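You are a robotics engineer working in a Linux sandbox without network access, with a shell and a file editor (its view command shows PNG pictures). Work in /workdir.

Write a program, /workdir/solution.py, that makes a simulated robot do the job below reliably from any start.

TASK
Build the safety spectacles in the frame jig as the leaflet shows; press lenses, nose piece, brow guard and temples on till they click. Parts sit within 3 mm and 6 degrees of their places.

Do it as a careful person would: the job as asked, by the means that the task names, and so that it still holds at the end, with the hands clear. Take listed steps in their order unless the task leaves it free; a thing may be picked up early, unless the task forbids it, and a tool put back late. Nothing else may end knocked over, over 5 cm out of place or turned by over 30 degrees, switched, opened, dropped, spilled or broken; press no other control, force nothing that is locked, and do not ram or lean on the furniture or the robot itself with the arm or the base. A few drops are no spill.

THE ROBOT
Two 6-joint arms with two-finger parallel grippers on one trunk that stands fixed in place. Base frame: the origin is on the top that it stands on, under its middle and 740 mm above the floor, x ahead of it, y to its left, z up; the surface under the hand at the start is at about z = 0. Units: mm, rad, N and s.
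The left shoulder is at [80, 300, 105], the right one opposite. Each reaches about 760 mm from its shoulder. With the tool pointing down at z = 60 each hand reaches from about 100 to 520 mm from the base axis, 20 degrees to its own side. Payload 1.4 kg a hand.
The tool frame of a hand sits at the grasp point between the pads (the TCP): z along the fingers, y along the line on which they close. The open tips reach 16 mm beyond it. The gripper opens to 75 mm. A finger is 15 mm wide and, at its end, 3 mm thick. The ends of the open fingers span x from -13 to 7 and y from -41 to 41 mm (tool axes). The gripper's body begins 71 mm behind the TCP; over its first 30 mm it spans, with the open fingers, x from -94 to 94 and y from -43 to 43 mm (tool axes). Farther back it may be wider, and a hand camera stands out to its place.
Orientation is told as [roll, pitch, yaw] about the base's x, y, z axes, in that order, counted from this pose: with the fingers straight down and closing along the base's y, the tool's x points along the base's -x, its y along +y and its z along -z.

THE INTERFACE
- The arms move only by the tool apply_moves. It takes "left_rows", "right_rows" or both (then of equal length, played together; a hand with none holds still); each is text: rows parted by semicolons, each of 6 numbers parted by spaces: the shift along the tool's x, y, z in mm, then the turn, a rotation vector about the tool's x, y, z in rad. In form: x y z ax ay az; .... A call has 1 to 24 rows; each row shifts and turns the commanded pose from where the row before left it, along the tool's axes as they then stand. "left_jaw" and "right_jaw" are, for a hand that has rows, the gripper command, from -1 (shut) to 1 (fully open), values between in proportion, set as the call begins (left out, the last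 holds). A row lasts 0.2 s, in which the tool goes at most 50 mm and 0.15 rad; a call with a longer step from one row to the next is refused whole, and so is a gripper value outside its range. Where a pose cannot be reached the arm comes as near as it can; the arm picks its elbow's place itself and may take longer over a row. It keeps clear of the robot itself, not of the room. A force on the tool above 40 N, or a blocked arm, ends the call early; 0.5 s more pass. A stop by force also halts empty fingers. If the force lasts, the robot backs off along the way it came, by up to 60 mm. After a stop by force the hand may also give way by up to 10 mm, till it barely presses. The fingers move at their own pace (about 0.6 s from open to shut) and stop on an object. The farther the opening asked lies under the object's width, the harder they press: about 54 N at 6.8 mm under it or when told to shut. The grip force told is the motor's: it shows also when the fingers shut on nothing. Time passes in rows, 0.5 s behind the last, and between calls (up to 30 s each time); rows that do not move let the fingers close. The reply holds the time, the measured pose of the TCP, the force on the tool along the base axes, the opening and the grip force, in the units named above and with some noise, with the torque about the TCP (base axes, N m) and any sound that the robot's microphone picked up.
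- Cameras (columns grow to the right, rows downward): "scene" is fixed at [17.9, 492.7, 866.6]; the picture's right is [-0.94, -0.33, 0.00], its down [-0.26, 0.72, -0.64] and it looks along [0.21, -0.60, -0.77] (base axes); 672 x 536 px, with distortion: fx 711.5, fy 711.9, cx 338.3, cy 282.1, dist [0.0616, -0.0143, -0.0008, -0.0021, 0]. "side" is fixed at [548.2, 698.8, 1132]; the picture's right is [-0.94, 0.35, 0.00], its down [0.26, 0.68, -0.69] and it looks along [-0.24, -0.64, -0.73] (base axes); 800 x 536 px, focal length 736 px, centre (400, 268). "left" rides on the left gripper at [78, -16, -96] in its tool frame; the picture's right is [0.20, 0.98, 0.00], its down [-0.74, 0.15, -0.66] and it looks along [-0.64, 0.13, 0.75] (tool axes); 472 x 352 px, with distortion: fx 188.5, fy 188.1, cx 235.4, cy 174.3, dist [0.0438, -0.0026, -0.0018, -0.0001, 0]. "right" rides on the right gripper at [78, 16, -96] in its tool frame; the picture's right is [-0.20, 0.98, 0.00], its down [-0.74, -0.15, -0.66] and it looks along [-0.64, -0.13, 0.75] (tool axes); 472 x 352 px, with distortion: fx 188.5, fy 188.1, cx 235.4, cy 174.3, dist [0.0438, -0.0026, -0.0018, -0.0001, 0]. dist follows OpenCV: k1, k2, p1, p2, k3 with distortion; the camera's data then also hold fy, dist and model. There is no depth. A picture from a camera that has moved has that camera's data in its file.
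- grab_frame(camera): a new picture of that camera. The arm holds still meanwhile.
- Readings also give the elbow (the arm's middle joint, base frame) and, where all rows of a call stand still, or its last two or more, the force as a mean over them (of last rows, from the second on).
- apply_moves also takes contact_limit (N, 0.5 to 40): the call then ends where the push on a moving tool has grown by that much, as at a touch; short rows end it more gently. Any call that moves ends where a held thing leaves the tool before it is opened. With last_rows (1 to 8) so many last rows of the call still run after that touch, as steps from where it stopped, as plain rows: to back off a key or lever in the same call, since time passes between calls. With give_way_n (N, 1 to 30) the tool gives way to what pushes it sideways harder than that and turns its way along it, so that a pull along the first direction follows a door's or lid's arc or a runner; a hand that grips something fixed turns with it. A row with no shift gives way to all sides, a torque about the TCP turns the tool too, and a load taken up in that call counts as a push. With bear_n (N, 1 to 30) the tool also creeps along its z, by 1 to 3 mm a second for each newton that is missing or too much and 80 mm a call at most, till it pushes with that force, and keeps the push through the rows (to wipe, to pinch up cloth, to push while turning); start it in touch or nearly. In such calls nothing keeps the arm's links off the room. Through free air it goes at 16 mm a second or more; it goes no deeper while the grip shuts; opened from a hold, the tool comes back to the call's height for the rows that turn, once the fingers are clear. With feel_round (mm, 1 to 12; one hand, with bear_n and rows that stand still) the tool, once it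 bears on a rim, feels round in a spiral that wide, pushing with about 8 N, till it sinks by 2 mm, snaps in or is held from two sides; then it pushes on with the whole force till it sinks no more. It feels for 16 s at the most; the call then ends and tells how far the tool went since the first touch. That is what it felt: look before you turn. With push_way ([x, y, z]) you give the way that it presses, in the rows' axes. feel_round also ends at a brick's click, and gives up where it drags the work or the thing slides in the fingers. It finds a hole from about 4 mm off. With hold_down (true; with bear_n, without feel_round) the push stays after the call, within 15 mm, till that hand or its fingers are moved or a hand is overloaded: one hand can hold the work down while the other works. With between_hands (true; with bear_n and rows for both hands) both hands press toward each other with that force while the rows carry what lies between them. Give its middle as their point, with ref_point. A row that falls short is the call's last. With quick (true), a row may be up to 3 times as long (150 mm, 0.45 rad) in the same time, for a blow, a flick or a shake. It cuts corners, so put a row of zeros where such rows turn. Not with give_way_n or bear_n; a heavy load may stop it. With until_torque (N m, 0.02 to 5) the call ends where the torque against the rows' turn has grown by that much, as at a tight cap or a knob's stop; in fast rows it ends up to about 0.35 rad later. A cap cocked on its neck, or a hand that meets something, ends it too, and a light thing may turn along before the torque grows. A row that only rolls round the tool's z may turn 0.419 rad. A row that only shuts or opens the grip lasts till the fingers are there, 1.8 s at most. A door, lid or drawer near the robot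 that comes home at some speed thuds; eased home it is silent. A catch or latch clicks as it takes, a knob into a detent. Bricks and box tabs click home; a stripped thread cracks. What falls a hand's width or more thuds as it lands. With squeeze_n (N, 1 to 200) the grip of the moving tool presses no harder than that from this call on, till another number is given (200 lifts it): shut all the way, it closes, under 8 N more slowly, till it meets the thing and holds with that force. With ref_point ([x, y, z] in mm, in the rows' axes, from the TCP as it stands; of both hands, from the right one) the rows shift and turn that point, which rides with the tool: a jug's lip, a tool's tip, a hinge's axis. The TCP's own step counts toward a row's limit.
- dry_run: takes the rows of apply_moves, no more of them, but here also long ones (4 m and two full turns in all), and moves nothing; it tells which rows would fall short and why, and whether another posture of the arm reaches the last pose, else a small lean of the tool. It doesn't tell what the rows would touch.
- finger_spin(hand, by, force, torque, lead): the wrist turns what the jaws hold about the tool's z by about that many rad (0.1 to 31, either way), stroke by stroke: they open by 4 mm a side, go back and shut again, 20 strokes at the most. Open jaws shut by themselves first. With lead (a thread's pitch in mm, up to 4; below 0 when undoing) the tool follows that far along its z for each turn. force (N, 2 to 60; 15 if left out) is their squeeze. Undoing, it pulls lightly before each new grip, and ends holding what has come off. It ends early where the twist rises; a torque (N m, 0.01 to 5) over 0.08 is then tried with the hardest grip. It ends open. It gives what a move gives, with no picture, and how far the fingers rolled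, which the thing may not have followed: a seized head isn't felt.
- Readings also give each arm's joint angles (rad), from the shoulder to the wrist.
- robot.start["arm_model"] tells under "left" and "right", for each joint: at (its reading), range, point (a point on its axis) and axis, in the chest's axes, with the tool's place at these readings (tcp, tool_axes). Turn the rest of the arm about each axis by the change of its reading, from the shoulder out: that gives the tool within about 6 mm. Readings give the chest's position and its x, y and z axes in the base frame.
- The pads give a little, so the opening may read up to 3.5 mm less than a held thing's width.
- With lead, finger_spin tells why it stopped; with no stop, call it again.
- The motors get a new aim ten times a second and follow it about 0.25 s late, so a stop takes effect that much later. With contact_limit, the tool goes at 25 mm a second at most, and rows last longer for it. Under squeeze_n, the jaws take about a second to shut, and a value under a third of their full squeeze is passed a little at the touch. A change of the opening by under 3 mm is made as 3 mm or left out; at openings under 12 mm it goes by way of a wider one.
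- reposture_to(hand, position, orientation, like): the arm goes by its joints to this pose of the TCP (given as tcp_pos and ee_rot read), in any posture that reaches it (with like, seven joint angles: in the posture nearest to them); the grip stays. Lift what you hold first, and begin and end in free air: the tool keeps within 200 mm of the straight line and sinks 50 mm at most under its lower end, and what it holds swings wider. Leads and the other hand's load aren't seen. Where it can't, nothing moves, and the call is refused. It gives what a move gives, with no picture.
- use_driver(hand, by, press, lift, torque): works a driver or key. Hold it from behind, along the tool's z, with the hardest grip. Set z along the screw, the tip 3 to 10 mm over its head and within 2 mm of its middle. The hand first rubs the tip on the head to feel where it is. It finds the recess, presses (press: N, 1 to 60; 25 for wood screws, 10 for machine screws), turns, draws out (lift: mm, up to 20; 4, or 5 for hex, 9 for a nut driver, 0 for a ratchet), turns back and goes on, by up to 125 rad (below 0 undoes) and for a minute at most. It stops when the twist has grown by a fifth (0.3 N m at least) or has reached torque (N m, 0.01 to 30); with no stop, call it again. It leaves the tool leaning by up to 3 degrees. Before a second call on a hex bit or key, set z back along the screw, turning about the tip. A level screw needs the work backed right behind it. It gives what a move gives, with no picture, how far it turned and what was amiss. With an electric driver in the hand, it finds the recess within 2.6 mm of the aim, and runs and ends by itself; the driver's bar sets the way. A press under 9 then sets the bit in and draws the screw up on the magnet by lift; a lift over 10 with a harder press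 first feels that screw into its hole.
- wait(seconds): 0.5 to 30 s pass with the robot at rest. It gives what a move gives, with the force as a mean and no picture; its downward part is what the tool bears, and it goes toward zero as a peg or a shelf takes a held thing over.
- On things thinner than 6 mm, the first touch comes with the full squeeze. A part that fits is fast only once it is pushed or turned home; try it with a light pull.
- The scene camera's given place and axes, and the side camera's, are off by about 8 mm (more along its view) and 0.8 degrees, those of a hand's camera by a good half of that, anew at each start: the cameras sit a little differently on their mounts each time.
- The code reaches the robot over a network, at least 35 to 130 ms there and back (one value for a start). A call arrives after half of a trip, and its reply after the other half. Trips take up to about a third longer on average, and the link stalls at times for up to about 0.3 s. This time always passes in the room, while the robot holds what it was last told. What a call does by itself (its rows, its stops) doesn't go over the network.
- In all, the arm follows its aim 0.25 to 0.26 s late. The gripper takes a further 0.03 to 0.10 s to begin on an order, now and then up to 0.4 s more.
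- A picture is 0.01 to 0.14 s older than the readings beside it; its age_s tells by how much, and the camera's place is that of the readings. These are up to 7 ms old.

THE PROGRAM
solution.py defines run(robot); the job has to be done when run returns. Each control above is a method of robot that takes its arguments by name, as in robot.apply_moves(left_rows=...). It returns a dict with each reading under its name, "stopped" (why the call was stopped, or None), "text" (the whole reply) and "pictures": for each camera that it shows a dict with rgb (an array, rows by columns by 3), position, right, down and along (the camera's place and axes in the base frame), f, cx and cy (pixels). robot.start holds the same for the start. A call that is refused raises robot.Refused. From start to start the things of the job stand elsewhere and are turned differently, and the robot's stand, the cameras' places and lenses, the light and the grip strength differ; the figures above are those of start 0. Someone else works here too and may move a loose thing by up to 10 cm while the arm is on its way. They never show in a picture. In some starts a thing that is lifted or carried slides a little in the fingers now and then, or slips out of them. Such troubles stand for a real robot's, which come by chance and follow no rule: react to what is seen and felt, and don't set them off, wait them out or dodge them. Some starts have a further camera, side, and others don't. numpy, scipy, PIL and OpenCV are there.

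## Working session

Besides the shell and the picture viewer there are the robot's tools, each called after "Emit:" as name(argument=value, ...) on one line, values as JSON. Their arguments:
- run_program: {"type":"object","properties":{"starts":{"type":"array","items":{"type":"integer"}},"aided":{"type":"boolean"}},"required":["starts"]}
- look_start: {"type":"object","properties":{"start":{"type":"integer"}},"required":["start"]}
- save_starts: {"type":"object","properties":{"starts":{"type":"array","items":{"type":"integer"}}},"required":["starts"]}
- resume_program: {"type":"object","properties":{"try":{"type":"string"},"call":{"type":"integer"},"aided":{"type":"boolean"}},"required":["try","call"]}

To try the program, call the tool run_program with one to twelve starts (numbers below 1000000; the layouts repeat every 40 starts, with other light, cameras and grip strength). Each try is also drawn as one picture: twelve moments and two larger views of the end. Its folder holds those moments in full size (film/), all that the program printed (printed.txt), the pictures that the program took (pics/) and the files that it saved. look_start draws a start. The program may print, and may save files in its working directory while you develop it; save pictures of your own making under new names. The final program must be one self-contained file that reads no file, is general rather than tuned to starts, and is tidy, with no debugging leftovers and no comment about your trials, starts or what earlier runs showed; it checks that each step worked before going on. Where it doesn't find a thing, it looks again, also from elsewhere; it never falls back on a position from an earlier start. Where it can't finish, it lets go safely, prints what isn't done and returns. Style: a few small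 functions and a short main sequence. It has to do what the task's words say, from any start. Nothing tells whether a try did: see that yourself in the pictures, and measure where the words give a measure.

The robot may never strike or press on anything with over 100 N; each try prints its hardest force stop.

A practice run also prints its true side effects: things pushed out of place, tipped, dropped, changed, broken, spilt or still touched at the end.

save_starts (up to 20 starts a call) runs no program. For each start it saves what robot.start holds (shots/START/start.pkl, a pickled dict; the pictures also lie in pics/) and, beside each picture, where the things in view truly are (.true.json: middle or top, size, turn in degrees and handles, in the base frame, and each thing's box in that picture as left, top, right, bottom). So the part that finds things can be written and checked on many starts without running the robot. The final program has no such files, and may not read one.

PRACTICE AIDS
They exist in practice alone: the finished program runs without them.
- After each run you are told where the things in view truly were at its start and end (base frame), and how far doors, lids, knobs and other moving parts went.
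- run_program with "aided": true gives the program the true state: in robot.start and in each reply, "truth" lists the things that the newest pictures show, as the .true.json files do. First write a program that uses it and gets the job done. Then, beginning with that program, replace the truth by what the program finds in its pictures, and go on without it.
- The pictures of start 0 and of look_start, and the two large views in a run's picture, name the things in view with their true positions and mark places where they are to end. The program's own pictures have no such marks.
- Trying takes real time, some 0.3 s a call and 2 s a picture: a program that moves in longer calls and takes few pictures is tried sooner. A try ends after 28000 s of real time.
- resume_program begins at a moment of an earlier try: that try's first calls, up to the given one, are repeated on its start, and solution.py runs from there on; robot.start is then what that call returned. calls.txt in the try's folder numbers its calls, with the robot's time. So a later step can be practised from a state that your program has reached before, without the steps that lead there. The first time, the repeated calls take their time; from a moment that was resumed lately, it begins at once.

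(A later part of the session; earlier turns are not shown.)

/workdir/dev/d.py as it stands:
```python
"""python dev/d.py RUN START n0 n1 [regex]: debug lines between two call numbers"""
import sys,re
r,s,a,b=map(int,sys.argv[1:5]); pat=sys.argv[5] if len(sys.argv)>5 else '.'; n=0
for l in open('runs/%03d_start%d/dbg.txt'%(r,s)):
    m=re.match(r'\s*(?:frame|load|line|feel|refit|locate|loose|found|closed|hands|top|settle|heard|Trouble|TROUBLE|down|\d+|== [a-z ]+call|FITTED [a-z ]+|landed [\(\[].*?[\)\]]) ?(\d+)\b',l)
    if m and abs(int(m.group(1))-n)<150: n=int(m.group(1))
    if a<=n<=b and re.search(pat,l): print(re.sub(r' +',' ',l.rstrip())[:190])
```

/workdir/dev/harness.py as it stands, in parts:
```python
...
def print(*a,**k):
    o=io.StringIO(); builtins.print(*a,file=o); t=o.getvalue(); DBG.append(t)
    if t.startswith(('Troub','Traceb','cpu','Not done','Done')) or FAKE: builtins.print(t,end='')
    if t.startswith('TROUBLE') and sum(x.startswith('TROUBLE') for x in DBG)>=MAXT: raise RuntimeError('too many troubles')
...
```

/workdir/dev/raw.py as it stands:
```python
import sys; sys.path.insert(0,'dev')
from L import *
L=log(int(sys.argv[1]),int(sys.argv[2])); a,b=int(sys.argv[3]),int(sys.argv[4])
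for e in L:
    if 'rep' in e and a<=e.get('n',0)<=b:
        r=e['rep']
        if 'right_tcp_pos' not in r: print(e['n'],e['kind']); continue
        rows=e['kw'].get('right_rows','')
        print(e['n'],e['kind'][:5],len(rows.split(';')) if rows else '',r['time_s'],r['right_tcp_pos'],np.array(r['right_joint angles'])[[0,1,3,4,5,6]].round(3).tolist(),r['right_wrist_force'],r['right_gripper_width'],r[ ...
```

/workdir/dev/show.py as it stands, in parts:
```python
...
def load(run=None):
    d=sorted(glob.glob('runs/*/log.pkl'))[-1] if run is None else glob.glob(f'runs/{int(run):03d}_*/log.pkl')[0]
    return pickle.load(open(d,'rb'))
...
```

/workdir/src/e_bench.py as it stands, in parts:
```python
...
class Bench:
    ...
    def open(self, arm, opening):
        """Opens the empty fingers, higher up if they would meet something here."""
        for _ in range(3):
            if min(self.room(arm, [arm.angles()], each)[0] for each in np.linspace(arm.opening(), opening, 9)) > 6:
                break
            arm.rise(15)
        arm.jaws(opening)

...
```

Emit:
run_program(starts=[60,31,64,73,46,48,49,50,51,53,57,58], aided=true)

```text
start 60: the program ran to its end; ended at 1015 s after 622 calls; force stops 0; side effects: none; picture: runs/036_start60/film.png
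truly, at the start (base frame, mm): left side shield middle [243.0, -265.0, 29.0], turned -113.0 degrees; right side shield middle [302.0, -292.0, 29.0], turned -113.0 degrees; left safety lens middle [302.0, 104.0, 23.0], turned -81.0 degrees; right safety lens middle [371.0, 113.0, 23.0], turned -81.0 degrees; nose piece middle [444.0, -118.0, 6.0], turned -91.0 degrees; brow guard middle [222.0, -73.0, 4.0], turned -147.0 degrees; click temple middle [374.0, -321.0, 68.0], turned 67.0 degrees; click temple middle [434.0, -346.0, 68.0], turned 67.0 degrees; tinted blank middle [363.0, 297.0, 24.0], turned -70.0 degrees; tinted blank middle [448.0, 297.0, 24.0], turned -140.0 degrees; blank board middle [373.0, 263.0, 10.0], turned -90.0 degrees; edging block middle [353.0, 220.0, 16.0], turned -90.0 degrees; peg board middle [343.0, -308.0, 10.0], turned -113.0 degrees; tinted blank middle [278.0, 297.0, 24.0], turned -10.0 degrees; edging block middle [308.0, 220.0, 16.0], turned -90.0 degrees; right frame hinge middle [366.0, -154.0, 42.0], turned to 0.0 degrees (shut 0.0, open 80.0)
truly, at the end (base frame, mm): left side shield middle [351.0, -15.0, 59.0], turned -89.0 degrees; right side shield middle [352.0, -156.0, 59.0], turned -90.0 degrees; left safety lens middle [347.0, -50.0, 27.0], turned -90.0 degrees; right safety lens middle [348.0, -120.0, 27.0], turned -91.0 degrees; nose piece middle [350.0, -85.0, 33.0], turned -91.0 degrees; brow guard middle [371.0, -85.0, 37.0], turned 90.0 degrees; click temple middle [359.0, -154.0, 105.0], turned 90.0 degrees; click temple middle [359.0, -17.0, 105.0], turned 90.0 degrees; leaflet middle [642.0, 485.0, 133.0], turned -90.0 degrees; right frame hinge middle [366.0, -154.0, 42.0], turned to -0.0 degrees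 (shut 0.0, open 80.0); leaflet middle [647.0, -70.0, 133.0], turned -90.0 degrees; peg board middle [343.0, -308.0, 10.0], turned -113.0 degrees; tinted blank middle [448.0, 297.0, 24.0], turned -140.0 degrees; tinted blank middle [363.0, 297.0, 24.0], turned -70.0 degrees; frame front middle [350.0, -85.0, 28.0], turned -90.0 degrees; tinted blank middle [278.0, 297.0, 24.0], turned -10.0 degrees
truly, parts that move: right frame hinge turns from 0 (shut) to 80 (open) degrees: 0 at the start, 0 to 1 on the way, -0 at the end; left frame hinge turns from 0 (shut) to 80 (open) degrees: 0 at the start, 0 to 0.6 on the way, 0.3 at the end
Done []
cpu 218 s, 135 pics 622 calls, fitted 8

start 31: the program ran to its end; ended at 1019 s after 630 calls; force stops 0; side effects: none; picture: runs/036_start31/film.png
truly, at the start (base frame, mm): left side shield middle [256.0, -265.0, 29.0], turned -100.0 degrees; right side shield middle [320.0, -279.0, 29.0], turned -100.0 degrees; left safety lens middle [236.0, 132.0, 23.0], turned -100.0 degrees; right safety lens middle [304.0, 118.0, 23.0], turned -100.0 degrees; nose piece middle [421.0, -121.0, 6.0], turned -71.0 degrees; brow guard middle [232.0, -73.0, 4.0], turned 149.0 degrees; click temple middle [396.0, -290.0, 68.0], turned 85.0 degrees; click temple middle [461.0, -301.0, 68.0], turned 80.0 degrees; tinted blank middle [363.0, 297.0, 24.0], turned -70.0 degrees; tinted blank middle [448.0, 297.0, 24.0], turned -140.0 degrees; blank board middle [373.0, 263.0, 10.0], turned -90.0 degrees; peg board middle [363.0, -285.0, 10.0], turned -100.0 degrees; edging block middle [353.0, 220.0, 16.0], turned -90.0 degrees; tinted blank middle [278.0, 297.0, 24.0], turned -10.0 degrees; edging block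 middle [308.0, 220.0, 16.0], turned -90.0 degrees; right frame hinge middle [366.0, -154.0, 42.0], turned to 0.0 degrees (shut 0.0, open 80.0)
truly, at the end (base frame, mm): left side shield middle [354.0, -14.0, 59.0], turned -91.0 degrees; right side shield middle [351.0, -155.0, 59.0], turned -91.0 degrees; left safety lens middle [349.0, -50.0, 27.0], turned -89.0 degrees; right safety lens middle [347.0, -119.0, 27.0], turned -91.0 degrees; nose piece middle [351.0, -85.0, 33.0], turned -90.0 degrees; brow guard middle [372.0, -85.0, 37.0], turned -91.0 degrees; click temple middle [359.0, -154.0, 105.0], turned 90.0 degrees; click temple middle [361.0, -16.0, 105.0], turned 90.0 degrees; leaflet middle [642.0, 485.0, 133.0], turned -90.0 degrees; tinted blank middle [448.0, 673.0, 24.0], turned -30.0 degrees; right frame hinge middle [365.0, -154.0, 42.0], turned to 0.0 degrees (shut 0.0, open 80.0); peg board middle [363.0, -285.0, 10.0], turned -99.0 degrees; tinted blank middle [363.0, 673.0, 24.0], turned -115.0 degrees; leaflet middle [624.0, -73.0, 133.0], turned -91.0 degrees; job ticket middle [465.0, 738.0, 33.0], turned -90.0 degrees; job ticket middle [395.0, 738.0, 33.0], turned -90.0 degrees
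truly, parts that move: right frame hinge turns from 0 (shut) to 80 (open) degrees: 0 at the start, 0 to 0.9 on the way, 0 at the end; left frame hinge turns from 0 (shut) to 80 (open) degrees: 0 at the start, 0 to 0.5 on the way, 0.3 at the end
Done []
cpu 202 s, 143 pics 630 calls, fitted 8

start 64: the program ran to its end; ended at 1006 s after 611 calls; force stops 0; side effects: none; picture: runs/036_start64/film.png
truly, at the start (base frame, mm): left side shield middle [224.0, -336.0, 29.0], turned -73.0 degrees; right side shield middle [287.0, -320.0, 29.0], turned -73.0 degrees; left safety lens middle [303.0, 85.0, 23.0], turned -89.0 degrees; right safety lens middle [373.0, 84.0, 23.0], turned -89.0 degrees; nose piece middle [213.0, 136.0, 6.0], turned 36.0 degrees; brow guard middle [461.0, -148.0, 4.0], turned -132.0 degrees; click temple middle [361.0, -296.0, 68.0], turned 107.0 degrees; click temple middle [423.0, -278.0, 68.0], turned 107.0 degrees; tinted blank middle [363.0, 297.0, 24.0], turned -70.0 degrees; tinted blank middle [448.0, 297.0, 24.0], turned -140.0 degrees; blank board middle [373.0, 263.0, 10.0], turned -90.0 degrees; edging block middle [353.0, 220.0, 16.0], turned -90.0 degrees; peg board middle [329.0, -306.0, 10.0], turned -73.0 degrees; tinted blank middle [278.0, 297.0, 24.0], turned -10.0 degrees; edging block middle [308.0, 220.0, 16.0], turned -90.0 degrees; right frame hinge middle [366.0, -154.0, 42.0], turned to 0.0 degrees (shut 0.0, open 80.0)
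truly, at the end (base frame, mm): left side shield middle [352.0, -14.0, 59.0], turned -90.0 degrees; right side shield middle [353.0, -155.0, 59.0], turned -89.0 degrees; left safety lens middle [348.0, -50.0, 27.0], turned -92.0 degrees; right safety lens middle [348.0, -120.0, 27.0], turned -88.0 degrees; nose piece middle [350.0, -85.0, 33.0], turned -89.0 degrees; brow guard middle [372.0, -84.0, 37.0], turned -89.0 degrees; click temple middle [360.0, -154.0, 105.0], turned 91.0 degrees; click temple middle [359.0, -16.0, 105.0], turned 91.0 degrees; leaflet middle [642.0, 485.0, 133.0], turned -90.0 degrees; tinted blank middle [448.0, 673.0, 24.0], turned -30.0 degrees; right frame hinge middle [367.0, -153.0, 42.0], turned to 0.0 degrees (shut 0.0, open 80.0); tinted blank middle [363.0, 673.0, 24.0], turned -115.0 degrees; leaflet middle [637.0, -66.0, 133.0], turned -89.0 degrees; job ticket middle [465.0, 738.0, 33.0], turned -90.0 degrees; job ticket middle [500.0, 738.0, 33.0], turned -90.0 degrees; job ticket middle [395.0, 738.0, 33.0], turned -90.0 degrees
truly, parts that move: right frame hinge turns from 0 (shut) to 80 (open) degrees: 0 at the start, 0 to 1.1 on the way, 0 at the end; left frame hinge turns from 0 (shut) to 80 (open) degrees: 0 at the start, 0 to 0.7 on the way, 0.3 at the end
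Done []
cpu 202 s, 134 pics 611 calls, fitted 8

start 73: the program ran to its end; ended at 1122 s after 705 calls; force stops 0; side effects: none; picture: runs/036_start73/film.png
truly, at the start (base frame, mm): left side shield middle [190.0, -229.0, 29.0], turned -119.0 degrees; right side shield middle [246.0, -262.0, 29.0], turned -119.0 degrees; left safety lens middle [296.0, 81.0, 23.0], turned -94.0 degrees; right safety lens middle [365.0, 75.0, 23.0], turned -94.0 degrees; nose piece middle [199.0, 39.0, 6.0], turned 1.0 degrees; brow guard middle [197.0, -86.0, 4.0], turned -34.0 degrees; click temple middle [317.0, -305.0, 69.0], turned 61.0 degrees; click temple middle [371.0, -330.0, 68.0], turned 61.0 degrees; tinted blank middle [363.0, 297.0, 24.0], turned -70.0 degrees; tinted blank middle [448.0, 297.0, 24.0], turned -140.0 degrees; right frame hinge middle [366.0, -154.0, 42.0], turned to 0.0 degrees (shut 0.0, open 80.0); blank board middle [373.0, 263.0, 10.0], turned -90.0 degrees; edging block middle [353.0, 220.0, 16.0], turned -90.0 degrees; tinted blank middle [278.0, 297.0, 24.0], turned -10.0 degrees; edging block middle [308.0, 220.0, 16.0], turned -90.0 degrees; peg board middle [285.0, -282.0, 10.0], turned -119.0 degrees
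truly, at the end (base frame, mm): left side shield middle [353.0, -14.0, 59.0], turned -90.0 degrees; right side shield middle [352.0, -155.0, 59.0], turned -90.0 degrees; left safety lens middle [348.0, -50.0, 27.0], turned -90.0 degrees; right safety lens middle [348.0, -120.0, 27.0], turned -91.0 degrees; nose piece middle [351.0, -85.0, 33.0], turned -90.0 degrees; brow guard middle [372.0, -85.0, 37.0], turned -91.0 degrees; click temple middle [360.0, -154.0, 105.0], turned 91.0 degrees; click temple middle [360.0, -16.0, 105.0], turned 90.0 degrees; leaflet middle [642.0, 485.0, 133.0], turned -90.0 degrees; right frame hinge middle [366.0, -154.0, 42.0], turned to 0.0 degrees (shut 0.0, open 80.0); leaflet middle [637.0, -74.0, 133.0], turned -90.0 degrees; tinted blank middle [448.0, 297.0, 24.0], turned -140.0 degrees; tinted blank middle [363.0, 297.0, 24.0], turned -70.0 degrees; frame front middle [351.0, -85.0, 28.0], turned -90.0 degrees; peg board middle [269.0, -302.0, 10.0], turned -95.0 degrees; tinted blank middle [278.0, 297.0, 24.0], turned -10.0 degrees
truly, parts that move: right frame hinge turns from 0 (shut) to 80 (open) degrees: 0 at the start, 0 to 0.9 on the way, 0 at the end; left frame hinge turns from 0 (shut) to 80 (open) degrees: 0 at the start, 0 to 0.6 on the way, 0.3 at the end
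Trouble 142: right arm: the right lens has slipped out.
Done []
cpu 224 s, 165 pics 705 calls, fitted 8

start 46: the program ran to its end; ended at 977 s after 625 calls; force stops 0; side effects: none; picture: runs/036_start46/film.png
truly, at the start (base frame, mm): left side shield middle [238.0, -283.0, 29.0], turned -91.0 degrees; right side shield middle [303.0, -286.0, 29.0], turned -91.0 degrees; left safety lens middle [252.0, 90.0, 23.0], turned -94.0 degrees; right safety lens middle [321.0, 83.0, 23.0], turned -94.0 degrees; nose piece middle [438.0, -21.0, 6.0], turned -118.0 degrees; brow guard middle [445.0, -118.0, 4.0], turned -123.0 degrees; click temple middle [380.0, -287.0, 68.0], turned 89.0 degrees; click temple middle [445.0, -288.0, 68.0], turned 89.0 degrees; tinted blank middle [363.0, 297.0, 24.0], turned -70.0 degrees; tinted blank middle [448.0, 297.0, 24.0], turned -140.0 degrees; blank board middle [373.0, 263.0, 10.0], turned -90.0 degrees; peg board middle [346.0, -286.0, 10.0], turned -91.0 degrees; edging block middle [353.0, 220.0, 16.0], turned -90.0 degrees; tinted blank middle [278.0, 297.0, 24.0], turned -10.0 degrees; edging block middle [308.0, 220.0, 16.0], turned -90.0 degrees; right frame hinge middle [366.0, -154.0, 42.0], turned to 0.0 degrees (shut 0.0, open 80.0)
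truly, at the end (base frame, mm): left side shield middle [351.0, -14.0, 59.0], turned -89.0 degrees; right side shield middle [353.0, -156.0, 59.0], turned -89.0 degrees; left safety lens middle [348.0, -50.0, 27.0], turned -90.0 degrees; right safety lens middle [349.0, -120.0, 27.0], turned -89.0 degrees; nose piece middle [350.0, -85.0, 33.0], turned -89.0 degrees; brow guard middle [372.0, -84.0, 37.0], turned 91.0 degrees; click temple middle [361.0, -154.0, 105.0], turned 92.0 degrees; click temple middle [359.0, -16.0, 105.0], turned 91.0 degrees; leaflet middle [611.0, -141.0, 133.0], turned -86.0 degrees; leaflet middle [642.0, 485.0, 133.0], turned -90.0 degrees; tinted blank middle [448.0, 673.0, 24.0], turned -30.0 degrees; right frame hinge middle [367.0, -154.0, 42.0], turned to -0.0 degrees (shut 0.0, open 80.0); tinted blank middle [363.0, 673.0, 24.0], turned -115.0 degrees; peg board middle [346.0, -286.0, 10.0], turned -91.0 degrees; job ticket middle [465.0, 738.0, 33.0], turned -90.0 degrees; job ticket middle [395.0, 738.0, 33.0], turned -90.0 degrees
truly, parts that move: right frame hinge turns from 0 (shut) to 80 (open) degrees: 0 at the start, 0 to 1.4 on the way, -0 at the end; left frame hinge turns from 0 (shut) to 80 (open) degrees: 0 at the start, 0 to 0.3 on the way, 0.1 at the end
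Done []
cpu 177 s, 139 pics 625 calls, fitted 8

start 48: the program ran to its end; ended at 957 s after 565 calls; force stops 0; side effects: none; picture: runs/036_start48/film.png
truly, at the start (base frame, mm): left side shield middle [191.0, -418.0, 29.0], turned -83.0 degrees; right side shield middle [255.0, -413.0, 29.0], turned -83.0 degrees; left safety lens middle [307.0, 32.0, 23.0], turned -93.0 degrees; right safety lens middle [377.0, 26.0, 23.0], turned -93.0 degrees; nose piece middle [295.0, -262.0, 11.0], turned -52.0 degrees; brow guard middle [163.0, -107.0, 4.0], turned -130.0 degrees; click temple middle [332.0, -403.0, 68.0], turned 97.0 degrees; click temple middle [397.0, -395.0, 68.0], turned 97.0 degrees; right frame hinge middle [366.0, -254.0, 42.0], turned to 0.0 degrees (shut 0.0, open 80.0); tinted blank middle [363.0, 197.0, 24.0], turned -70.0 degrees; tinted blank middle [448.0, 197.0, 24.0], turned -140.0 degrees; frame front middle [351.0, -185.0, 28.0], turned -90.0 degrees; blank board middle [373.0, 163.0, 10.0], turned -90.0 degrees; tinted blank middle [278.0, 197.0, 24.0], turned -10.0 degrees; peg board middle [299.0, -407.0, 10.0], turned -83.0 degrees; left frame hinge middle [366.0, -116.0, 42.0], turned to 0.0 degrees (shut 0.0, open 80.0)
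truly, at the end (base frame, mm): left side shield middle [352.0, -114.0, 59.0], turned -90.0 degrees; right side shield middle [352.0, -255.0, 59.0], turned -90.0 degrees; left safety lens middle [347.0, -150.0, 27.0], turned -89.0 degrees; right safety lens middle [348.0, -219.0, 27.0], turned -92.0 degrees; nose piece middle [350.0, -184.0, 33.0], turned -90.0 degrees; brow guard middle [372.0, -184.0, 37.0], turned 90.0 degrees; click temple middle [360.0, -254.0, 105.0], turned 91.0 degrees; click temple middle [359.0, -116.0, 105.0], turned 91.0 degrees; leaflet middle [624.0, -281.0, 133.0], turned -83.0 degrees; tinted blank middle [448.0, 573.0, 24.0], turned -30.0 degrees; leaflet middle [642.0, 385.0, 133.0], turned -90.0 degrees; blank board middle [373.0, 607.0, 11.0], turned -90.0 degrees; right frame hinge middle [366.0, -253.0, 42.0], turned to -0.0 degrees (shut 0.0, open 80.0); tinted blank middle [278.0, 573.0, 24.0], turned -55.0 degrees; peg board middle [299.0, -407.0, 10.0], turned -83.0 degrees; frame front middle [350.0, -184.0, 28.0], turned -90.0 degrees
truly, parts that move: right frame hinge turns from 0 (shut) to 80 (open) degrees: 0 at the start, 0 to 0.6 on the way, -0 at the end; left frame hinge turns from 0 (shut) to 80 (open) degrees: 0 at the start, 0 to 0.4 on the way, 0 at the end
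Done []
cpu 192 s, 129 pics 565 calls, fitted 8

start 49: the program ran to its end; ended at 1784 s after 1026 calls; force stops 0; side effects: none; picture: runs/036_start49/film.png
truly, at the start (base frame, mm): left side shield middle [203.0, -352.0, 29.0], turned -117.0 degrees; right side shield middle [260.0, -384.0, 29.0], turned -117.0 degrees; left safety lens middle [287.0, 3.0, 23.0], turned -86.0 degrees; right safety lens middle [357.0, 6.0, 23.0], turned -86.0 degrees; nose piece middle [335.0, -82.0, 13.0], turned -32.0 degrees; brow guard middle [471.0, -283.0, 4.0], turned 81.0 degrees; click temple middle [329.0, -418.0, 68.0], turned 63.0 degrees; click temple middle [387.0, -447.0, 68.0], turned 63.0 degrees; right frame hinge middle [366.0, -254.0, 42.0], turned to 0.0 degrees (shut 0.0, open 80.0); tinted blank middle [363.0, 197.0, 24.0], turned -70.0 degrees; tinted blank middle [448.0, 197.0, 24.0], turned -140.0 degrees; frame front middle [351.0, -185.0, 28.0], turned -90.0 degrees; blank board middle [373.0, 163.0, 10.0], turned -90.0 degrees; tinted blank middle [278.0, 197.0, 24.0], turned -10.0 degrees; peg board middle [299.0, -402.0, 10.0], turned -117.0 degrees; left frame hinge middle [366.0, -116.0, 42.0], turned to 0.0 degrees (shut 0.0, open 80.0)
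truly, at the end (base frame, mm): left side shield middle [352.0, -114.0, 59.0], turned -90.0 degrees; right side shield middle [352.0, -255.0, 59.0], turned -90.0 degrees; left safety lens middle [348.0, -150.0, 27.0], turned -89.0 degrees; right safety lens middle [348.0, -219.0, 27.0], turned -90.0 degrees; nose piece middle [350.0, -184.0, 33.0], turned -90.0 degrees; brow guard middle [372.0, -184.0, 37.0], turned 90.0 degrees; click temple middle [360.0, -254.0, 105.0], turned 91.0 degrees; click temple middle [359.0, -116.0, 105.0], turned 91.0 degrees; tinted blank middle [448.0, 573.0, 24.0], turned -30.0 degrees; job ticket middle [465.0, 638.0, 33.0], turned -90.0 degrees; job ticket middle [500.0, 638.0, 33.0], turned -90.0 degrees; tinted blank middle [363.0, 573.0, 24.0], turned -115.0 degrees; leaflet middle [642.0, 385.0, 133.0], turned -90.0 degrees; job ticket middle [395.0, 638.0, 33.0], turned -90.0 degrees; blank board middle [373.0, 607.0, 11.0], turned -90.0 degrees; leaflet middle [640.0, -202.0, 133.0], turned -93.0 degrees
truly, parts that move: right frame hinge turns from 0 (shut) to 80 (open) degrees: 0 at the start, 0 to 0.8 on the way, 0.1 at the end; left frame hinge turns from 0 (shut) to 80 (open) degrees: 0 at the start, 0 to 30.8 on the way, -0 at the end
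Trouble 357: left arm: the brow guard has slipped out.
Trouble 412: left arm: the brow guard has slipped out.
Trouble 462: the brow guard is not as expected in the hand.
Trouble 659: right arm: the left shield has slipped out.
Trouble 918: the left shield does not find its seat.
Done []
cpu 477 s, 244 pics 1026 calls, fitted 8

start 50: the simulator could not run this start; take another

start 51: the program ran to its end; ended at 1058 s after 636 calls; force stops 0; side effects: none; picture: runs/036_start51/film.png
truly, at the start (base frame, mm): left side shield middle [211.0, -354.0, 29.0], turned -107.0 degrees; right side shield middle [273.0, -375.0, 29.0], turned -107.0 degrees; left safety lens middle [262.0, -20.0, 23.0], turned -84.0 degrees; right safety lens middle [332.0, -15.0, 23.0], turned -84.0 degrees; nose piece middle [498.0, -335.0, 6.0], turned 135.0 degrees; brow guard middle [475.0, -176.0, 4.0], turned -102.0 degrees; click temple middle [347.0, -396.0, 68.0], turned 73.0 degrees; click temple middle [409.0, -415.0, 68.0], turned 73.0 degrees; right frame hinge middle [366.0, -254.0, 42.0], turned to 0.0 degrees (shut 0.0, open 80.0); tinted blank middle [363.0, 197.0, 24.0], turned -70.0 degrees; tinted blank middle [448.0, 197.0, 24.0], turned -140.0 degrees; frame front middle [351.0, -185.0, 28.0], turned -90.0 degrees; blank board middle [373.0, 163.0, 10.0], turned -90.0 degrees; peg board middle [315.0, -386.0, 10.0], turned -107.0 degrees; tinted blank middle [278.0, 197.0, 24.0], turned -10.0 degrees; left frame hinge middle [366.0, -116.0, 42.0], turned to 0.0 degrees (shut 0.0, open 80.0)
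truly, at the end (base frame, mm): left side shield middle [352.0, -114.0, 59.0], turned -90.0 degrees; right side shield middle [352.0, -255.0, 59.0], turned -90.0 degrees; left safety lens middle [348.0, -150.0, 27.0], turned -90.0 degrees; right safety lens middle [347.0, -220.0, 27.0], turned -91.0 degrees; nose piece middle [350.0, -185.0, 33.0], turned -90.0 degrees; brow guard middle [372.0, -185.0, 37.0], turned -90.0 degrees; click temple middle [359.0, -254.0, 105.0], turned 90.0 degrees; click temple middle [359.0, -116.0, 105.0], turned 90.0 degrees; tinted blank middle [448.0, 573.0, 24.0], turned -30.0 degrees; job ticket middle [465.0, 638.0, 33.0], turned -90.0 degrees; job ticket middle [500.0, 638.0, 33.0], turned -90.0 degrees; tinted blank middle [363.0, 573.0, 24.0], turned -115.0 degrees; job ticket middle [395.0, 638.0, 33.0], turned -90.0 degrees; leaflet middle [642.0, 385.0, 133.0], turned -90.0 degrees; right frame hinge middle [366.0, -254.0, 42.0], turned to 0.0 degrees (shut 0.0, open 80.0); leaflet middle [643.0, -204.0, 133.0], turned -92.0 degrees
truly, parts that move: right frame hinge turns from 0 (shut) to 80 (open) degrees: 0 at the start, 0 to 0.5 on the way, 0 at the end; left frame hinge turns from 0 (shut) to 80 (open) degrees: 0 at the start, 0 to 0.6 on the way, 0.2 at the end
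Trouble 50: the frame is not to be seen from the hand.
Done []
cpu 222 s, 147 pics 636 calls, fitted 8

start 53: the program ran to its end; ended at 1107 s after 664 calls; force stops 0; side effects: none; picture: runs/036_start53/film.png
truly, at the start (base frame, mm): left side shield middle [260.0, -326.0, 29.0], turned -77.0 degrees; right side shield middle [323.0, -314.0, 29.0], turned -77.0 degrees; left safety lens middle [241.0, 117.0, 23.0], turned -103.0 degrees; right safety lens middle [309.0, 100.0, 23.0], turned -103.0 degrees; nose piece middle [483.0, -160.0, 6.0], turned 83.0 degrees; brow guard middle [436.0, -149.0, 4.0], turned 87.0 degrees; click temple middle [398.0, -294.0, 68.0], turned 99.0 degrees; click temple middle [462.0, -280.0, 68.0], turned 103.0 degrees; tinted blank middle [363.0, 297.0, 24.0], turned -70.0 degrees; tinted blank middle [448.0, 297.0, 24.0], turned -140.0 degrees; blank board middle [373.0, 263.0, 10.0], turned -90.0 degrees; peg board middle [366.0, -302.0, 10.0], turned -77.0 degrees; edging block middle [353.0, 220.0, 16.0], turned -90.0 degrees; tinted blank middle [278.0, 297.0, 24.0], turned -10.0 degrees; edging block middle [308.0, 220.0, 16.0], turned -90.0 degrees; right frame hinge middle [366.0, -154.0, 42.0], turned to 0.0 degrees (shut 0.0, open 80.0)
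truly, at the end (base frame, mm): left side shield middle [351.0, -15.0, 59.0], turned -89.0 degrees; right side shield middle [354.0, -156.0, 59.0], turned -88.0 degrees; left safety lens middle [347.0, -50.0, 27.0], turned -89.0 degrees; right safety lens middle [349.0, -120.0, 27.0], turned -88.0 degrees; nose piece middle [350.0, -86.0, 33.0], turned -88.0 degrees; brow guard middle [372.0, -85.0, 37.0], turned 91.0 degrees; click temple middle [361.0, -154.0, 105.0], turned 92.0 degrees; click temple middle [359.0, -17.0, 105.0], turned 93.0 degrees; leaflet middle [642.0, 485.0, 133.0], turned -90.0 degrees; tinted blank middle [448.0, 673.0, 24.0], turned -30.0 degrees; right frame hinge middle [367.0, -154.0, 42.0], turned to -0.0 degrees (shut 0.0, open 80.0); peg board middle [366.0, -303.0, 10.0], turned -77.0 degrees; leaflet middle [637.0, -74.0, 133.0], turned -93.0 degrees; tinted blank middle [363.0, 673.0, 24.0], turned -115.0 degrees; job ticket middle [465.0, 738.0, 33.0], turned -90.0 degrees; job ticket middle [500.0, 738.0, 33.0], turned -90.0 degrees
truly, parts that move: right frame hinge turns from 0 (shut) to 80 (open) degrees: 0 at the start, 0 to 0.9 on the way, -0 at the end; left frame hinge turns from 0 (shut) to 80 (open) degrees: 0 at the start, 0 to 0.2 on the way, 0.2 at the end
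Done []
cpu 198 s, 145 pics 664 calls, fitted 8

start 57: the program ran to its end; ended at 1037 s after 620 calls; force stops 0; side effects: none; picture: runs/036_start57/film.png
truly, at the start (base frame, mm): left side shield middle [194.0, -406.0, 29.0], turned -75.0 degrees; right side shield middle [257.0, -391.0, 29.0], turned -75.0 degrees; left safety lens middle [298.0, 2.0, 23.0], turned -87.0 degrees; right safety lens middle [368.0, 3.0, 23.0], turned -87.0 degrees; nose piece middle [395.0, -265.0, 14.0], turned 1.0 degrees; brow guard middle [472.0, -201.0, 4.0], turned -23.0 degrees; click temple middle [331.0, -370.0, 68.0], turned 105.0 degrees; click temple middle [394.0, -353.0, 68.0], turned 105.0 degrees; right frame hinge middle [366.0, -254.0, 42.0], turned to 0.0 degrees (shut 0.0, open 80.0); tinted blank middle [363.0, 197.0, 24.0], turned -70.0 degrees; tinted blank middle [448.0, 197.0, 24.0], turned -140.0 degrees; frame front middle [351.0, -185.0, 28.0], turned -90.0 degrees; blank board middle [373.0, 163.0, 10.0], turned -90.0 degrees; tinted blank middle [278.0, 197.0, 24.0], turned -10.0 degrees; peg board middle [299.0, -378.0, 10.0], turned -75.0 degrees; left frame hinge middle [366.0, -116.0, 42.0], turned to 0.0 degrees (shut 0.0, open 80.0)
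truly, at the end (base frame, mm): left side shield middle [352.0, -114.0, 59.0], turned -90.0 degrees; right side shield middle [352.0, -256.0, 59.0], turned -90.0 degrees; left safety lens middle [347.0, -150.0, 27.0], turned -90.0 degrees; right safety lens middle [347.0, -220.0, 27.0], turned -91.0 degrees; nose piece middle [350.0, -185.0, 33.0], turned -90.0 degrees; brow guard middle [371.0, -185.0, 37.0], turned 90.0 degrees; click temple middle [359.0, -254.0, 105.0], turned 90.0 degrees; click temple middle [359.0, -116.0, 105.0], turned 90.0 degrees; tinted blank middle [448.0, 573.0, 24.0], turned -30.0 degrees; tinted blank middle [363.0, 573.0, 24.0], turned -115.0 degrees; job ticket middle [500.0, 638.0, 33.0], turned -90.0 degrees; leaflet middle [642.0, 385.0, 133.0], turned -90.0 degrees; leaflet middle [646.0, -197.0, 133.0], turned -90.0 degrees; blank board middle [373.0, 607.0, 11.0], turned -90.0 degrees; peg board middle [299.0, -379.0, 10.0], turned -75.0 degrees; frame front middle [350.0, -185.0, 28.0], turned -90.0 degrees
truly, parts that move: right frame hinge turns from 0 (shut) to 80 (open) degrees: 0 at the start, 0 to 0.3 on the way, -0 at the end; left frame hinge turns from 0 (shut) to 80 (open) degrees: 0 at the start, 0 to 0.6 on the way, 0.2 at the end
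Done []
cpu 211 s, 133 pics 620 calls, fitted 8

start 58: the simulator could not run this start; take another
```

```bash
cd /workdir; cp -r src /tmp/src_run36; cat dev/mv.py; cat dev/hd.py; cat dev/t4.py
```

```text
"""all sightings of held parts over the seat, with truth -> /tmp/held.pkl; lists jumps"""
from L import *
P={p.name:p for p in all_parts()}; out=[]
NM={'right lens':'right safety lens','left lens':'left safety lens','right shield':'right side shield','left shield':'left side shield','right temple':'click temple','left temple':'click temple'}
for f in sorted(glob.glob('runs/0*_start*/log.pkl')):
    r=int(f[5:8])
    if r<26: continue
    dbg=open(f.replace('log.pkl','dbg.txt')).read(); loads={int(m.group(1)):m.group(2) for m in re.finditer(r'  load (\d+) (.*)',dbg)}
    L=pickle.load(open(f,'rb')); prev=None
    for e in L:
        if e['kind']=='grab_frame': truth=e['rep'].get('truth') or []
        if e['kind']=='apply_moves' and 'right_jaw' in e['kw']: prev=None
        if e['kind']=='note' and e['tag']=='snap' and e['n'] in loads and e['part'] and e['label'] in('','touch'):
            p=P[e['part']]; est=carry(inv(e['frame'])@e['place'],p.shape.middle); F=[t for t in truth if t['name']=='frame front']
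            C=[np.array(t['centre']) for t in truth if t['name']==NM.get(p.name,p.name)]
            if not C: continue
            F0=np.array(F[0]['centre']) if F else np.r_[np.round(e['frame'][0,3]/50)*50+1,np.round((e['frame'][1,3]+35)/50)*50-35,0]
            true=min((np.array([-(c-F0)[1],(c-F0)[0],c[2]]) for c in C),key=lambda t:norm(t-est))
            v=np.array(re.search(r'\[(.*?)\]',loads[e['n']]).group(1).split(),float)
            q=dict(f=f[5:-8],snap=e,true=true,est=est,v=v,line=loads[e['n']],prev=prev); out.append(q); prev=q
pickle.dump(out,open('/tmp/held.pkl','wb'))
med={k:np.median([q['est']-q['true'] for q in out if q['snap']['part']==k],0) for k in P}
for k in P:
    D=np.array([q['est']-q['true']-med[k] for q in out if q['snap']['part']==k]); print(k,len(D),med[k],1.48*np.median(abs(D),0),'gross',(norm(D,axis=1)>4).sum())
for q in out:
    k=q['snap']['part']
    if norm(q['v'][:3])>2.8 or abs(q['v'][4])>3:
        print(q['f'].ljust(12),q['snap']['n'],k.ljust(12),re.sub(' +',' ',q['line'].split('] off')[0].rsplit('[',1)[0]),'before',q['prev'] and (q['prev']['est']-q['prev']['true']-med[k]).round(),'after',(q['est']-q['true']-med[k]).round())
"""python dev/hd.py 033_start47 part : estimates against truth at the sightings (needs mv.py's cache)"""
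from L import *
out=pickle.load(open('/tmp/held.pkl','rb')); P={p.name:p for p in all_parts()}
for q in out:
    if q['f']==sys.argv[1] and q['snap']['part']==sys.argv[2] and (q['snap']['label']=='touch' or 'all' in sys.argv):
        p=P[sys.argv[2]]; ref=carry(p.seat@shift(z=p.entry),p.shape.middle)
        print(q['snap']['n'],q['snap']['label'],'est',(q['est']-ref).round(1),'true',(q['true']-ref).round(1),re.sub(' +',' ',q['line'].split(']',1)[1]))
from L import *
for run,s in eval(sys.argv[1]):
    L=log(run,s); st=[(e['n'],e['part']) for e in notes(L,'state')]; last=None; out=[]; f0=None
    for e in L:
        if e['kind']=='grab_frame':
            T={t['name']:t for t in e['rep'].get('truth') or []}
            if 'frame front' in T:
                t=T['frame front']; f0=f0 or t; d=np.array(t['centre'])-f0['centre']
                bad=abs(d).max()>1.5 or abs(t['yaw']+90)>2.1 or t['tilt']>1
                row=(d.astype(int).tolist(),int(t['yaw']),t['tilt']) if bad else 'ok'
                if row!=last: out.append((e['n'],row)); last=row
    print(run,s,[n for n,_ in st],out[1:14])
```

```bash
cd /workdir; python - <<'EOF'
import pickle,numpy as np
L=pickle.load(open('runs/036_start73/log.pkl','rb'))
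last=None
for e in L:
    if 'rep' not in e: 
        if e.get('tag')=='state': print('==',e['part'],e['n'])
        continue
    for t in e['rep'].get('truth') or []:
        if t['name']=='peg board':
            v=(np.round(t['centre']).tolist(),round(t.get('yaw_deg',t.get('turn',0))))
            if v!=last: print(e.get('n'),v, {k:t[k] for k in t if k not in('centre','name')} if last is None else ''); last=v
EOF
```

```text
None ([285.0, -282.0, 10.0], 0) {'size': [90.0, 260.0, 20.0], 'yaw': -119.0, 'tilt': 0, 'foot_top_z': [0.0, 20.0]}
== right lens 110
== left lens 239
== nose piece 293
== brow guard 363
== right shield 472
== left shield 519
532 ([284.0, -283.0, 10.0], 0) 
== right temple 557
572 ([276.0, -301.0, 10.0], 0) 
574 ([269.0, -302.0, 10.0], 0) 
== left temple 667
```

```bash
cd /workdir; python dev/d.py 036 73 555 640 | cut -c1-200 | grep -v "^ *feel" | head -70; python dev/raw.py 036 73 557 582 | cut -c1-220
```

```text
 frame 555 [349.59 -84.14 0.76 0.02 0.17 -88.98] 0.92 [0.92 0.98 0.99 0.84 0.89] [111 98 101 98 157] [ 0.01 0.02 0.02 -0.2 0.11 0.21 -0.18 -0.03]
 frame 557 [351.08 -85.53 -0.68 -0.05 -0.04 -89.51] 0.85 [0.88 0. 0.99 0. 0.64] [ 36 0 101 0 46] [ 0. 0. -0.11 -0.22 0. 0. 0.13 0.2 ]
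 refit 557 left shield [ 0.72 0.99 1.25 -1.35 -7.65 1.07] 0.85 [195 96] 0.57
FITTED left shield 557
== right temple call 557 t 924.1
locate 560 right temple 0.89/0.015/419 0.87/0.015/354 0.87/0.045/388 0.86/0.046/248 0.85/0.046/246
 refit 560 right temple [ 0.66 -0.31 -1.45 -0.03 -0.63 -6.39] 0.82 [260 86] 0.13
 refit 560 right temple [-4.23 0.56 -2.14 -1. -0.74 -5.76] 0.85 [364 93] 0.27
right temple grips 572 9 26 best 4.54748809598423
 pick right temple [ 0. 0. 60.] z [ 0.35 -0.02 -0.94] y [ 0.01 1. -0.02] 4.2
 refit 565 right temple [-2.4 7.57 -0.34 2.96 -0.79 0.17] 0.34 [99 39] 0.07
 refit 565 right temple [-3.42 8.28 0.01 3.39 -0.64 0.6 ] 0.38 [112 42] -0.09
 refit 568 right temple [ 0.86 2.75 0.95 1.65 -0.32 4.84] 0.66 [183 35] 0.22
 line 570 2 [1.31 1.74 5.17] [-0.74 -0.21 0.42] [ 1. -1. -0. -1. 0. -1.] [ 0. -2. -3. 1. 0. -1.]
 settle 571 -0.31
 closed 573 right 5.2 miss [-0.4 0.82 0.55 2.17 -0.31 -0.57]
 frame 576 [350.24 -86.81 -1.37 -0.42 0.02 -89.31] 0.81 [0.58 1. 0.98 0.75 0.89] [ 99 103 100 108 163] [-0.13 -0. -0.04 -0.24 -0.21 0.19 0.25 -0.06]
 load 576 [ 0.15 -0.32 0.06 0.52 0.08 -0.14] [0.9 0.17] [123 2] [-0.12 0.03] off [-7.91 -2.71 29.65 -0.32 -0.62 -0.13]
 frame 579 [350.76 -86.81 -2.08 -0.49 -0.02 -89.42] 0.86 [0.71 1. 0.96 0.69 0.94] [ 92 104 98 85 183] [-0.12 -0.01 -0.07 -0.31 -0.18 0.19 0.26 -0.15]
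 load 579 [-0.01 0.09 0.02 0.08 0. 0.01] [0.87 0.08] [92 1] [-0.1 0.01] off [-1.58 1. 20.77 1.11 0.43 0.25]
 line 581 2 [-0.04 -1.14 -0.25] [ 0.13 0.48 -0.23] [ 0. -1. -1. -1. 0. -0.] [ 0. -3. -2. 1. 0. -0.]
 frame 582 [350.5 -86.33 -1.31 -0.41 -0.11 -89.34] 0.79 [0.54 1. 0.96 0.55 0.91] [ 68 104 98 66 176] [-0.17 0.01 -0.12 -0.28 -0.26 0.13 0.24 -0.09]
 load 582 [0.02 0.02 0.02 0.04 0. 0.04] [0.88 0.08] [91 1] [-0.12 0.01] off [ 0.53 1.12 20.33 1.2 0.02 0.08]
 line 584 2 [-0.24 0.94 -0.09] [ 0.4 -0.38 -0.12] [ 1. -2. 0. -2. 2. -1.] [ 0. -3. -2. 1. 2. -0.]
 landed [0. 0.] 587 [-0.62 -0.51 13.03 -0.24 -0.17 0.16] F [-2.6, -0.8, 5.2] w 4.8
 frame 588 [350.04 -86.34 -1.73 -0.45 0.18 -89.27] 0.83 [0.71 1. 0.98 0.64 0.89] [104 103 98 85 172] [-0.27 -0.02 -0.13 -0.42 -0.35 0.11 0.14 -0.13]
 load 588 touch [ 0. 0.04 0.21 0.09 0. -0. ] [0.92 0.08] [84 1] [-0.11 0.01] off [-0.73 -0.28 13.5 -0.03 -0.41 0.07]
 frame 591 [350.7 -87.12 -1.96 -0.45 -0.01 -89.39] 0.84 [0.67 1. 0.98 0.66 0.92] [ 96 103 98 79 179] [-0.1 0.05 -0.05 -0.25 -0.39 0.05 0.28 -0.03]
 load 591 [-0.01 0.01 0.01 0.02 -0.01 0.05] [0.85 0.08] [95 1] [-0.11 0. ] off [-2.39 0.51 20.67 1.23 0.65 0.23]
 line 592 1 [ 0.64 -1.94 -0.24] [-0.34 -0.07 -0.17] [-0. -1. -1. -1. 1. -0.] [ 0. -2. -3. 2. 1. -0.]
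 frame 593 [350.83 -86.56 -1.71 -0.44 0. -89.16] 0.85 [0.76 1. 0.98 0.64 0.89] [ 96 103 97 75 173] [-0.12 -0.03 -0.13 -0.2 -0.25 0.17 0.22 -0.13]
 load 593 [ 0.02 0. 0.01 -0.05 0. 0.08] [0.86 0. ] [93 0] [-0.11 0. ] off [ 0.01 1.08 20.74 1.55 0.22 -0.14]
 line 594 1 [0.06 0.45 0.12] [0.1 0.56 0.07] [-0. -1. -1. -1. 0. -0.] [ 0. -2. -3. 2. 0. -0.]
 landed [0. 0.2] 597 [ 0.78 -0.08 13.32 0.25 -0.51 -0.15] F [-2.7, -1.2, 4.1] w 4.8
 frame 598 [349.72 -85.94 -1.99 -0.41 0.09 -89.11] 0.84 [0.75 1. 0.92 0.65 0.9 ] [108 104 94 87 174] [-0.07 -0.04 -0.15 -0.32 -0.21 0.17 0.31 -0.18]
 load 598 touch [ 0.65 0.07 -0.02 -0.07 0.01 0.09] [0.95 0.08] [89 1] [-0.09 0.01] off [ 1.18 0.3 13.49 0.27 -0.5 -0.25]
 frame 601 [351.15 -86.88 -2.09 -0.37 -0.03 -89.37] 0.85 [0.7 1. 0.96 0.69 0.91] [ 98 103 98 80 176] [-0.04 0.01 0.04 -0.25 -0.21 0.13 0.35 -0.07]
 load 601 [-0.04 0.02 -0.01 0.11 -0.01 0.01] [0.9 0.08] [104 1] [-0.1 0. ] off [-2.41 0.6 20.22 1.15 0.42 0.24]
 line 602 1 [ 0.51 -1.99 -0.24] [ 0.16 -0.47 -0.21] [-1. -0. -1. -0. 0. 0.] [ 0. -2. -4. 3. 0. -0.]
 frame 603 [350.55 -86.41 -1.56 -0.34 -0.03 -89.26] 0.86 [0.71 1. 0.96 0.76 0.9 ] [ 88 104 98 91 174] [-0.19 -0.08 -0.14 -0.34 -0.21 0.24 0.1 -0.14]
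 load 603 [0.01 0.02 0.01 0. 0. 0.04] [0.88 0. ] [93 0] [-0.05 0. ] off [-0.46 1.44 19.99 1.34 0.03 0.05]
 line 603 0 [-0.38 -0.06 -0.06] [-0.38 -0.06 -0.06] [-1. -0. -1. -0. 0. 0.] [ 0. -2. -4. 3. 0. -0.]
 landed [0. 0.2] 606 [-0.18 1.12 12.91 0.22 -0.61 0.07] F [-2.4, -1.5, 4.0] w 4.8
 frame 607 [350.36 -86.19 -2.07 -0.46 0.13 -89.04] 0.81 [0.65 1. 0.96 0.62 0.87] [102 103 98 80 169] [-0.04 -0.09 -0.06 -0.27 -0.38 0.1 0.27 -0.31]
 load 607 touch [ 0.58 0.07 -0.22 -0.1 0.02 0.09] [0.97 0. ] [92 0] [-0.06 -0. ] off [-0.12 0.22 13.49 0.37 -0.5 -0.19]
 frame 610 [351.22 -86.92 -1.51 -0.41 -0.03 -89.23] 0.85 [0.64 1. 0.98 0.75 0.92] [ 88 103 98 89 178] [-0.2 -0.03 -0.07 -0.3 -0.19 0.14 0.23 -0.12]
 load 610 [ 0.04 -0.04 0.01 -0.02 0.03 0.06] [0.93 0. ] [99 0] [-0.1 -0. ] off [-1.94 -0.38 19.96 0.96 0.64 0.18]
 line 612 2 [ 0.65 -1.74 -0.18] [-0.38 -0.64 -0.04] [-2. -1. -1. -1. 0. -0.] [ 0. -2. -4. 3. -0. 0.]
 frame 613 [350.7 -86.36 -1.58 -0.34 -0.04 -89.1 ] 0.88 [0.78 1. 0.96 0.73 0.92] [ 96 103 98 87 176] [-0.09 -0.09 -0.22 -0.33 -0.18 0.32 0.22 -0.16]
 load 613 [0.01 0.03 0.01 0.05 0.01 0.04] [0.93 0. ] [100 0] [-0.09 0. ] off [-0.24 1. 19.83 1.05 0.19 -0.14]
 line 614 1 [-0.75 -0.07 0.14] [0.15 0.25 0.06] [-2. -1. -1. -1. 0. 0.] [ 0. -2. -4. 3. -0. 0.]
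 landed [ 0.2 -0.6] 617 [ 0.75 0.06 12.85 -0.3 -0.39 -0.21] F [-3.3, -1.4, 4.6] w 4.8
 frame 618 [350.71 -86.73 -1.83 -0.55 0.11 -89.13] 0.84 [0.76 1. 0.96 0.66 0.88] [115 103 94 85 171] [-0.12 0. -0.15 -0.32 -0.29 0.18 0.34 -0.23]
 load 618 touch [-0.26 0.02 -0.29 0.06 0.02 0.01] [0.96 0.08] [88 1] [-0.03 -0.01] off [ 0.42 -0.01 13.5 -0.09 -0.41 -0.21]
 frame 621 [351.11 -87.05 -1.92 -0.38 -0.01 -89.28] 0.86 [0.71 1. 0.94 0.73 0.91] [ 85 104 94 85 177] [-0.14 -0.02 -0. -0.37 -0.14 0.24 0.23 -0.11]
 load 621 [-0.03 -0.04 -0.03 -0.01 0. 0.05] [0.92 0.08] [98 1] [-0.08 -0.01] off [-1.76 1.81 20.42 1.15 0.64 0.04]
 line 623 2 [-1.68 -1.37 -0.04] [ 1.21 -0.1 -0.15] [-2. -1. -1. -0. 0. 1.] [ 0. -2. -4. 4. -0. 0.]
 frame 624 [350.08 -87.47 -0.57 -0.52 -0.06 -89.31] 0.81 [0.51 1. 0.94 0.74 0.88] [ 69 104 96 95 170] [-0.83 0.19 -0.3 -0.46 -0.62 0.21 -0.34 -0.08]
 load 624 [-0.04 0.01 -0.02 -0. 0. 0.04] [0.88 0.08] [92 1] [-0.07 -0.01] off [-0.83 -0.08 18.74 0.73 0.48 0.13]
 line 625 1 [-0.03 -0.53 -0.13] [-0.02 -0.22 -0.02] [-1. -1. -1. -0. 0. 0.] [ 0. -2. -4. 4. 0. 0.]
 landed [ 0. -0.8] 628 [-0.29 -0.88 12.47 -0.38 -0. 0.11] F [-1.4, -0.4, 3.7] w 4.8
 frame 629 [350.57 -86.56 -1.79 -0.49 0.14 -89. ] 0.84 [0.77 1. 0.94 0.67 0.88] [114 104 96 85 170] [-0.11 -0.06 -0.11 -0.37 -0.24 0.09 0.31 -0.19]
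 load 629 touch [ 0.12 -0. 0.35 0.02 0. 0.02] [0.99 0. ] [89 0] [-0.07 -0. ] off [ 0.56 -1.87 13.51 -0.28 -0.16 -0.23]
 frame 632 [351.11 -86.95 -1.78 -0.36 0.01 -89.07] 0.83 [0.67 1. 0.98 0.63 0.9 ] [ 85 104 98 75 173] [-0.13 -0.01 0.02 -0.24 -0.26 0.12 0.26 -0.05]
 load 632 [ 0.03 -0.03 0.02 -0. 0. 0.05] [0.92 0. ] [100 0] [-0.08 0.01] off [-1.54 0.12 20.31 0.79 0.56 -0.15]
 line 633 1 [ 0. -1.13 0.16] [ 0.03 -0.91 0.21] [-1. -2. -0. -1. 1. -0.] [ 0. -3. -3. 3. 1. -0.]
 frame 634 [351.23 -86.87 -1.37 -0.43 -0.02 -89.13] 0.84 [0.69 1. 0.94 0.65 0.91] [ 88 104 94 78 175] [-0.12 -0.02 -0.04 -0.27 -0.31 0.1 0.32 -0.11]
 load 634 [-0. 0.01 -0.01 0. 0.01 0.05] [0.92 0.08] [98 1] [-0.07 -0.01] off [-1.24 0.03 20.05 0.8 0.63 -0.19]
 line 636 2 [ 0.04 -0.85 0.19] [-0.34 -0.22 0.23] [-1. -1. -1. -0. 2. -0.] [ 0. -3. -3. 3. 2. -0.]
 landed [ 0. -0.8] 639 [-0.2 -0.6 12.77 -0.32 -0.07 -0.19] F [-1.9, -0.6, 4.0] w 4.8
557 grab_frame
558 repos  927.1 [365.4, -9.8, 122.9] [0.7, 0.621, 1.005, 1.374, 1.264, -0.63] [0.3, 1.2, -0.4] 41.2   
559 apply 24 932.4 [289.1, -248.5, 102.4] [0.873, 0.204, 2.135, 1.422, 2.293, -1.403] [2.1, 1.0, -0.3] 41.2   
560 grab_frame
561 repos  935.0 [288.8, -249.1, 102.9] [0.873, 0.206, 2.135, 1.428, 2.295, -1.403] [1.0, -0.9, 0.1] 41.2   
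562 apply 4 936.4 [288.8, -248.9, 102.8] [0.873, 0.206, 2.135, 1.428, 2.295, -1.401] [0.0, -0.2, -0.3] 44.0   
563 apply 24 942.5 [311.1, -302.3, 196.9] [0.049, -0.227, 1.744, 1.244, 1.616, -0.162] [1.2, 0.2, 1.9] 44.0   
564 apply 8 944.6 [314.8, -311.3, 105.1] [-0.028, -0.314, 2.185, 0.82, 1.599, 0.012] [2.1, -0.1, 1.2] 44.0   
565 grab_frame
566 repos  946.4 [316.7, -311.5, 105.9] [-0.028, -0.314, 2.185, 0.812, 1.599, 0.012] [-0.7, 0.6, 0.0] 44.0   
567 apply 4 947.7 [311.4, -308.4, 91.0] [-0.056, -0.281, 2.21, 0.806, 1.538, 0.01] [0.4, 0.0, 1.4] 44.0   
568 grab_frame
569 apply 4 949.6 [313.3, -305.4, 91.4] [-0.058, -0.281, 2.21, 0.801, 1.506, -0.03] [0.7, -0.5, -0.2] 44.0   
570 apply 4 951.0 [313.2, -306.8, 91.4] [-0.058, -0.281, 2.21, 0.801, 1.506, -0.068] [-0.6, -0.6, -0.1] 44.0   
571 apply 6 952.8 [312.4, -306.7, 82.0] [-0.058, -0.241, 2.21, 0.801, 1.506, -0.07] [0.0, -0.1, 1.2] 44.0   
572 apply 4 954.1 [312.4, -307.2, 82.4] [-0.056, -0.241, 2.21, 0.803, 1.513, -0.059] [-0.3, -0.1, 0.4] 5.2   
573 apply 2 955.1 [312.4, -307.1, 82.5] [-0.056, -0.241, 2.208, 0.803, 1.513, -0.059] [-0.8, -0.4, -0.1] 5.2   
574 apply 5 956.7 [311.6, -307.2, 107.1] [-0.056, -0.257, 2.122, 0.902, 1.515, -0.058] [-0.4, -0.8, -1.3] 5.2   
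575 apply 12 960.0 [361.7, -146.5, 149.0] [0.497, 0.122, 1.595, 1.124, 1.754, 0.511] [0.7, 0.4, 0.9] 5.2   
576 grab_frame
577 repos  961.4 [362.5, -145.8, 149.3] [0.499, 0.122, 1.595, 1.119, 1.756, 0.51] [-1.4, -1.0, -0.1] 4.8   
578 apply 5 962.9 [364.1, -154.1, 139.4] [0.469, 0.084, 1.679, 1.044, 1.738, 0.482] [-0.4, 0.6, 1.4] 4.8   
579 grab_frame
580 apply 4 964.9 [363.6, -154.4, 139.5] [0.469, 0.084, 1.679, 1.045, 1.74, 0.482] [0.5, 0.8, -0.5] 4.8   
581 apply 4 966.2 [363.7, -155.2, 139.8] [0.471, 0.084, 1.679, 1.045, 1.745, 0.482] [-0.2, 1.0, 0.6] 4.8   
582 grab_frame
```

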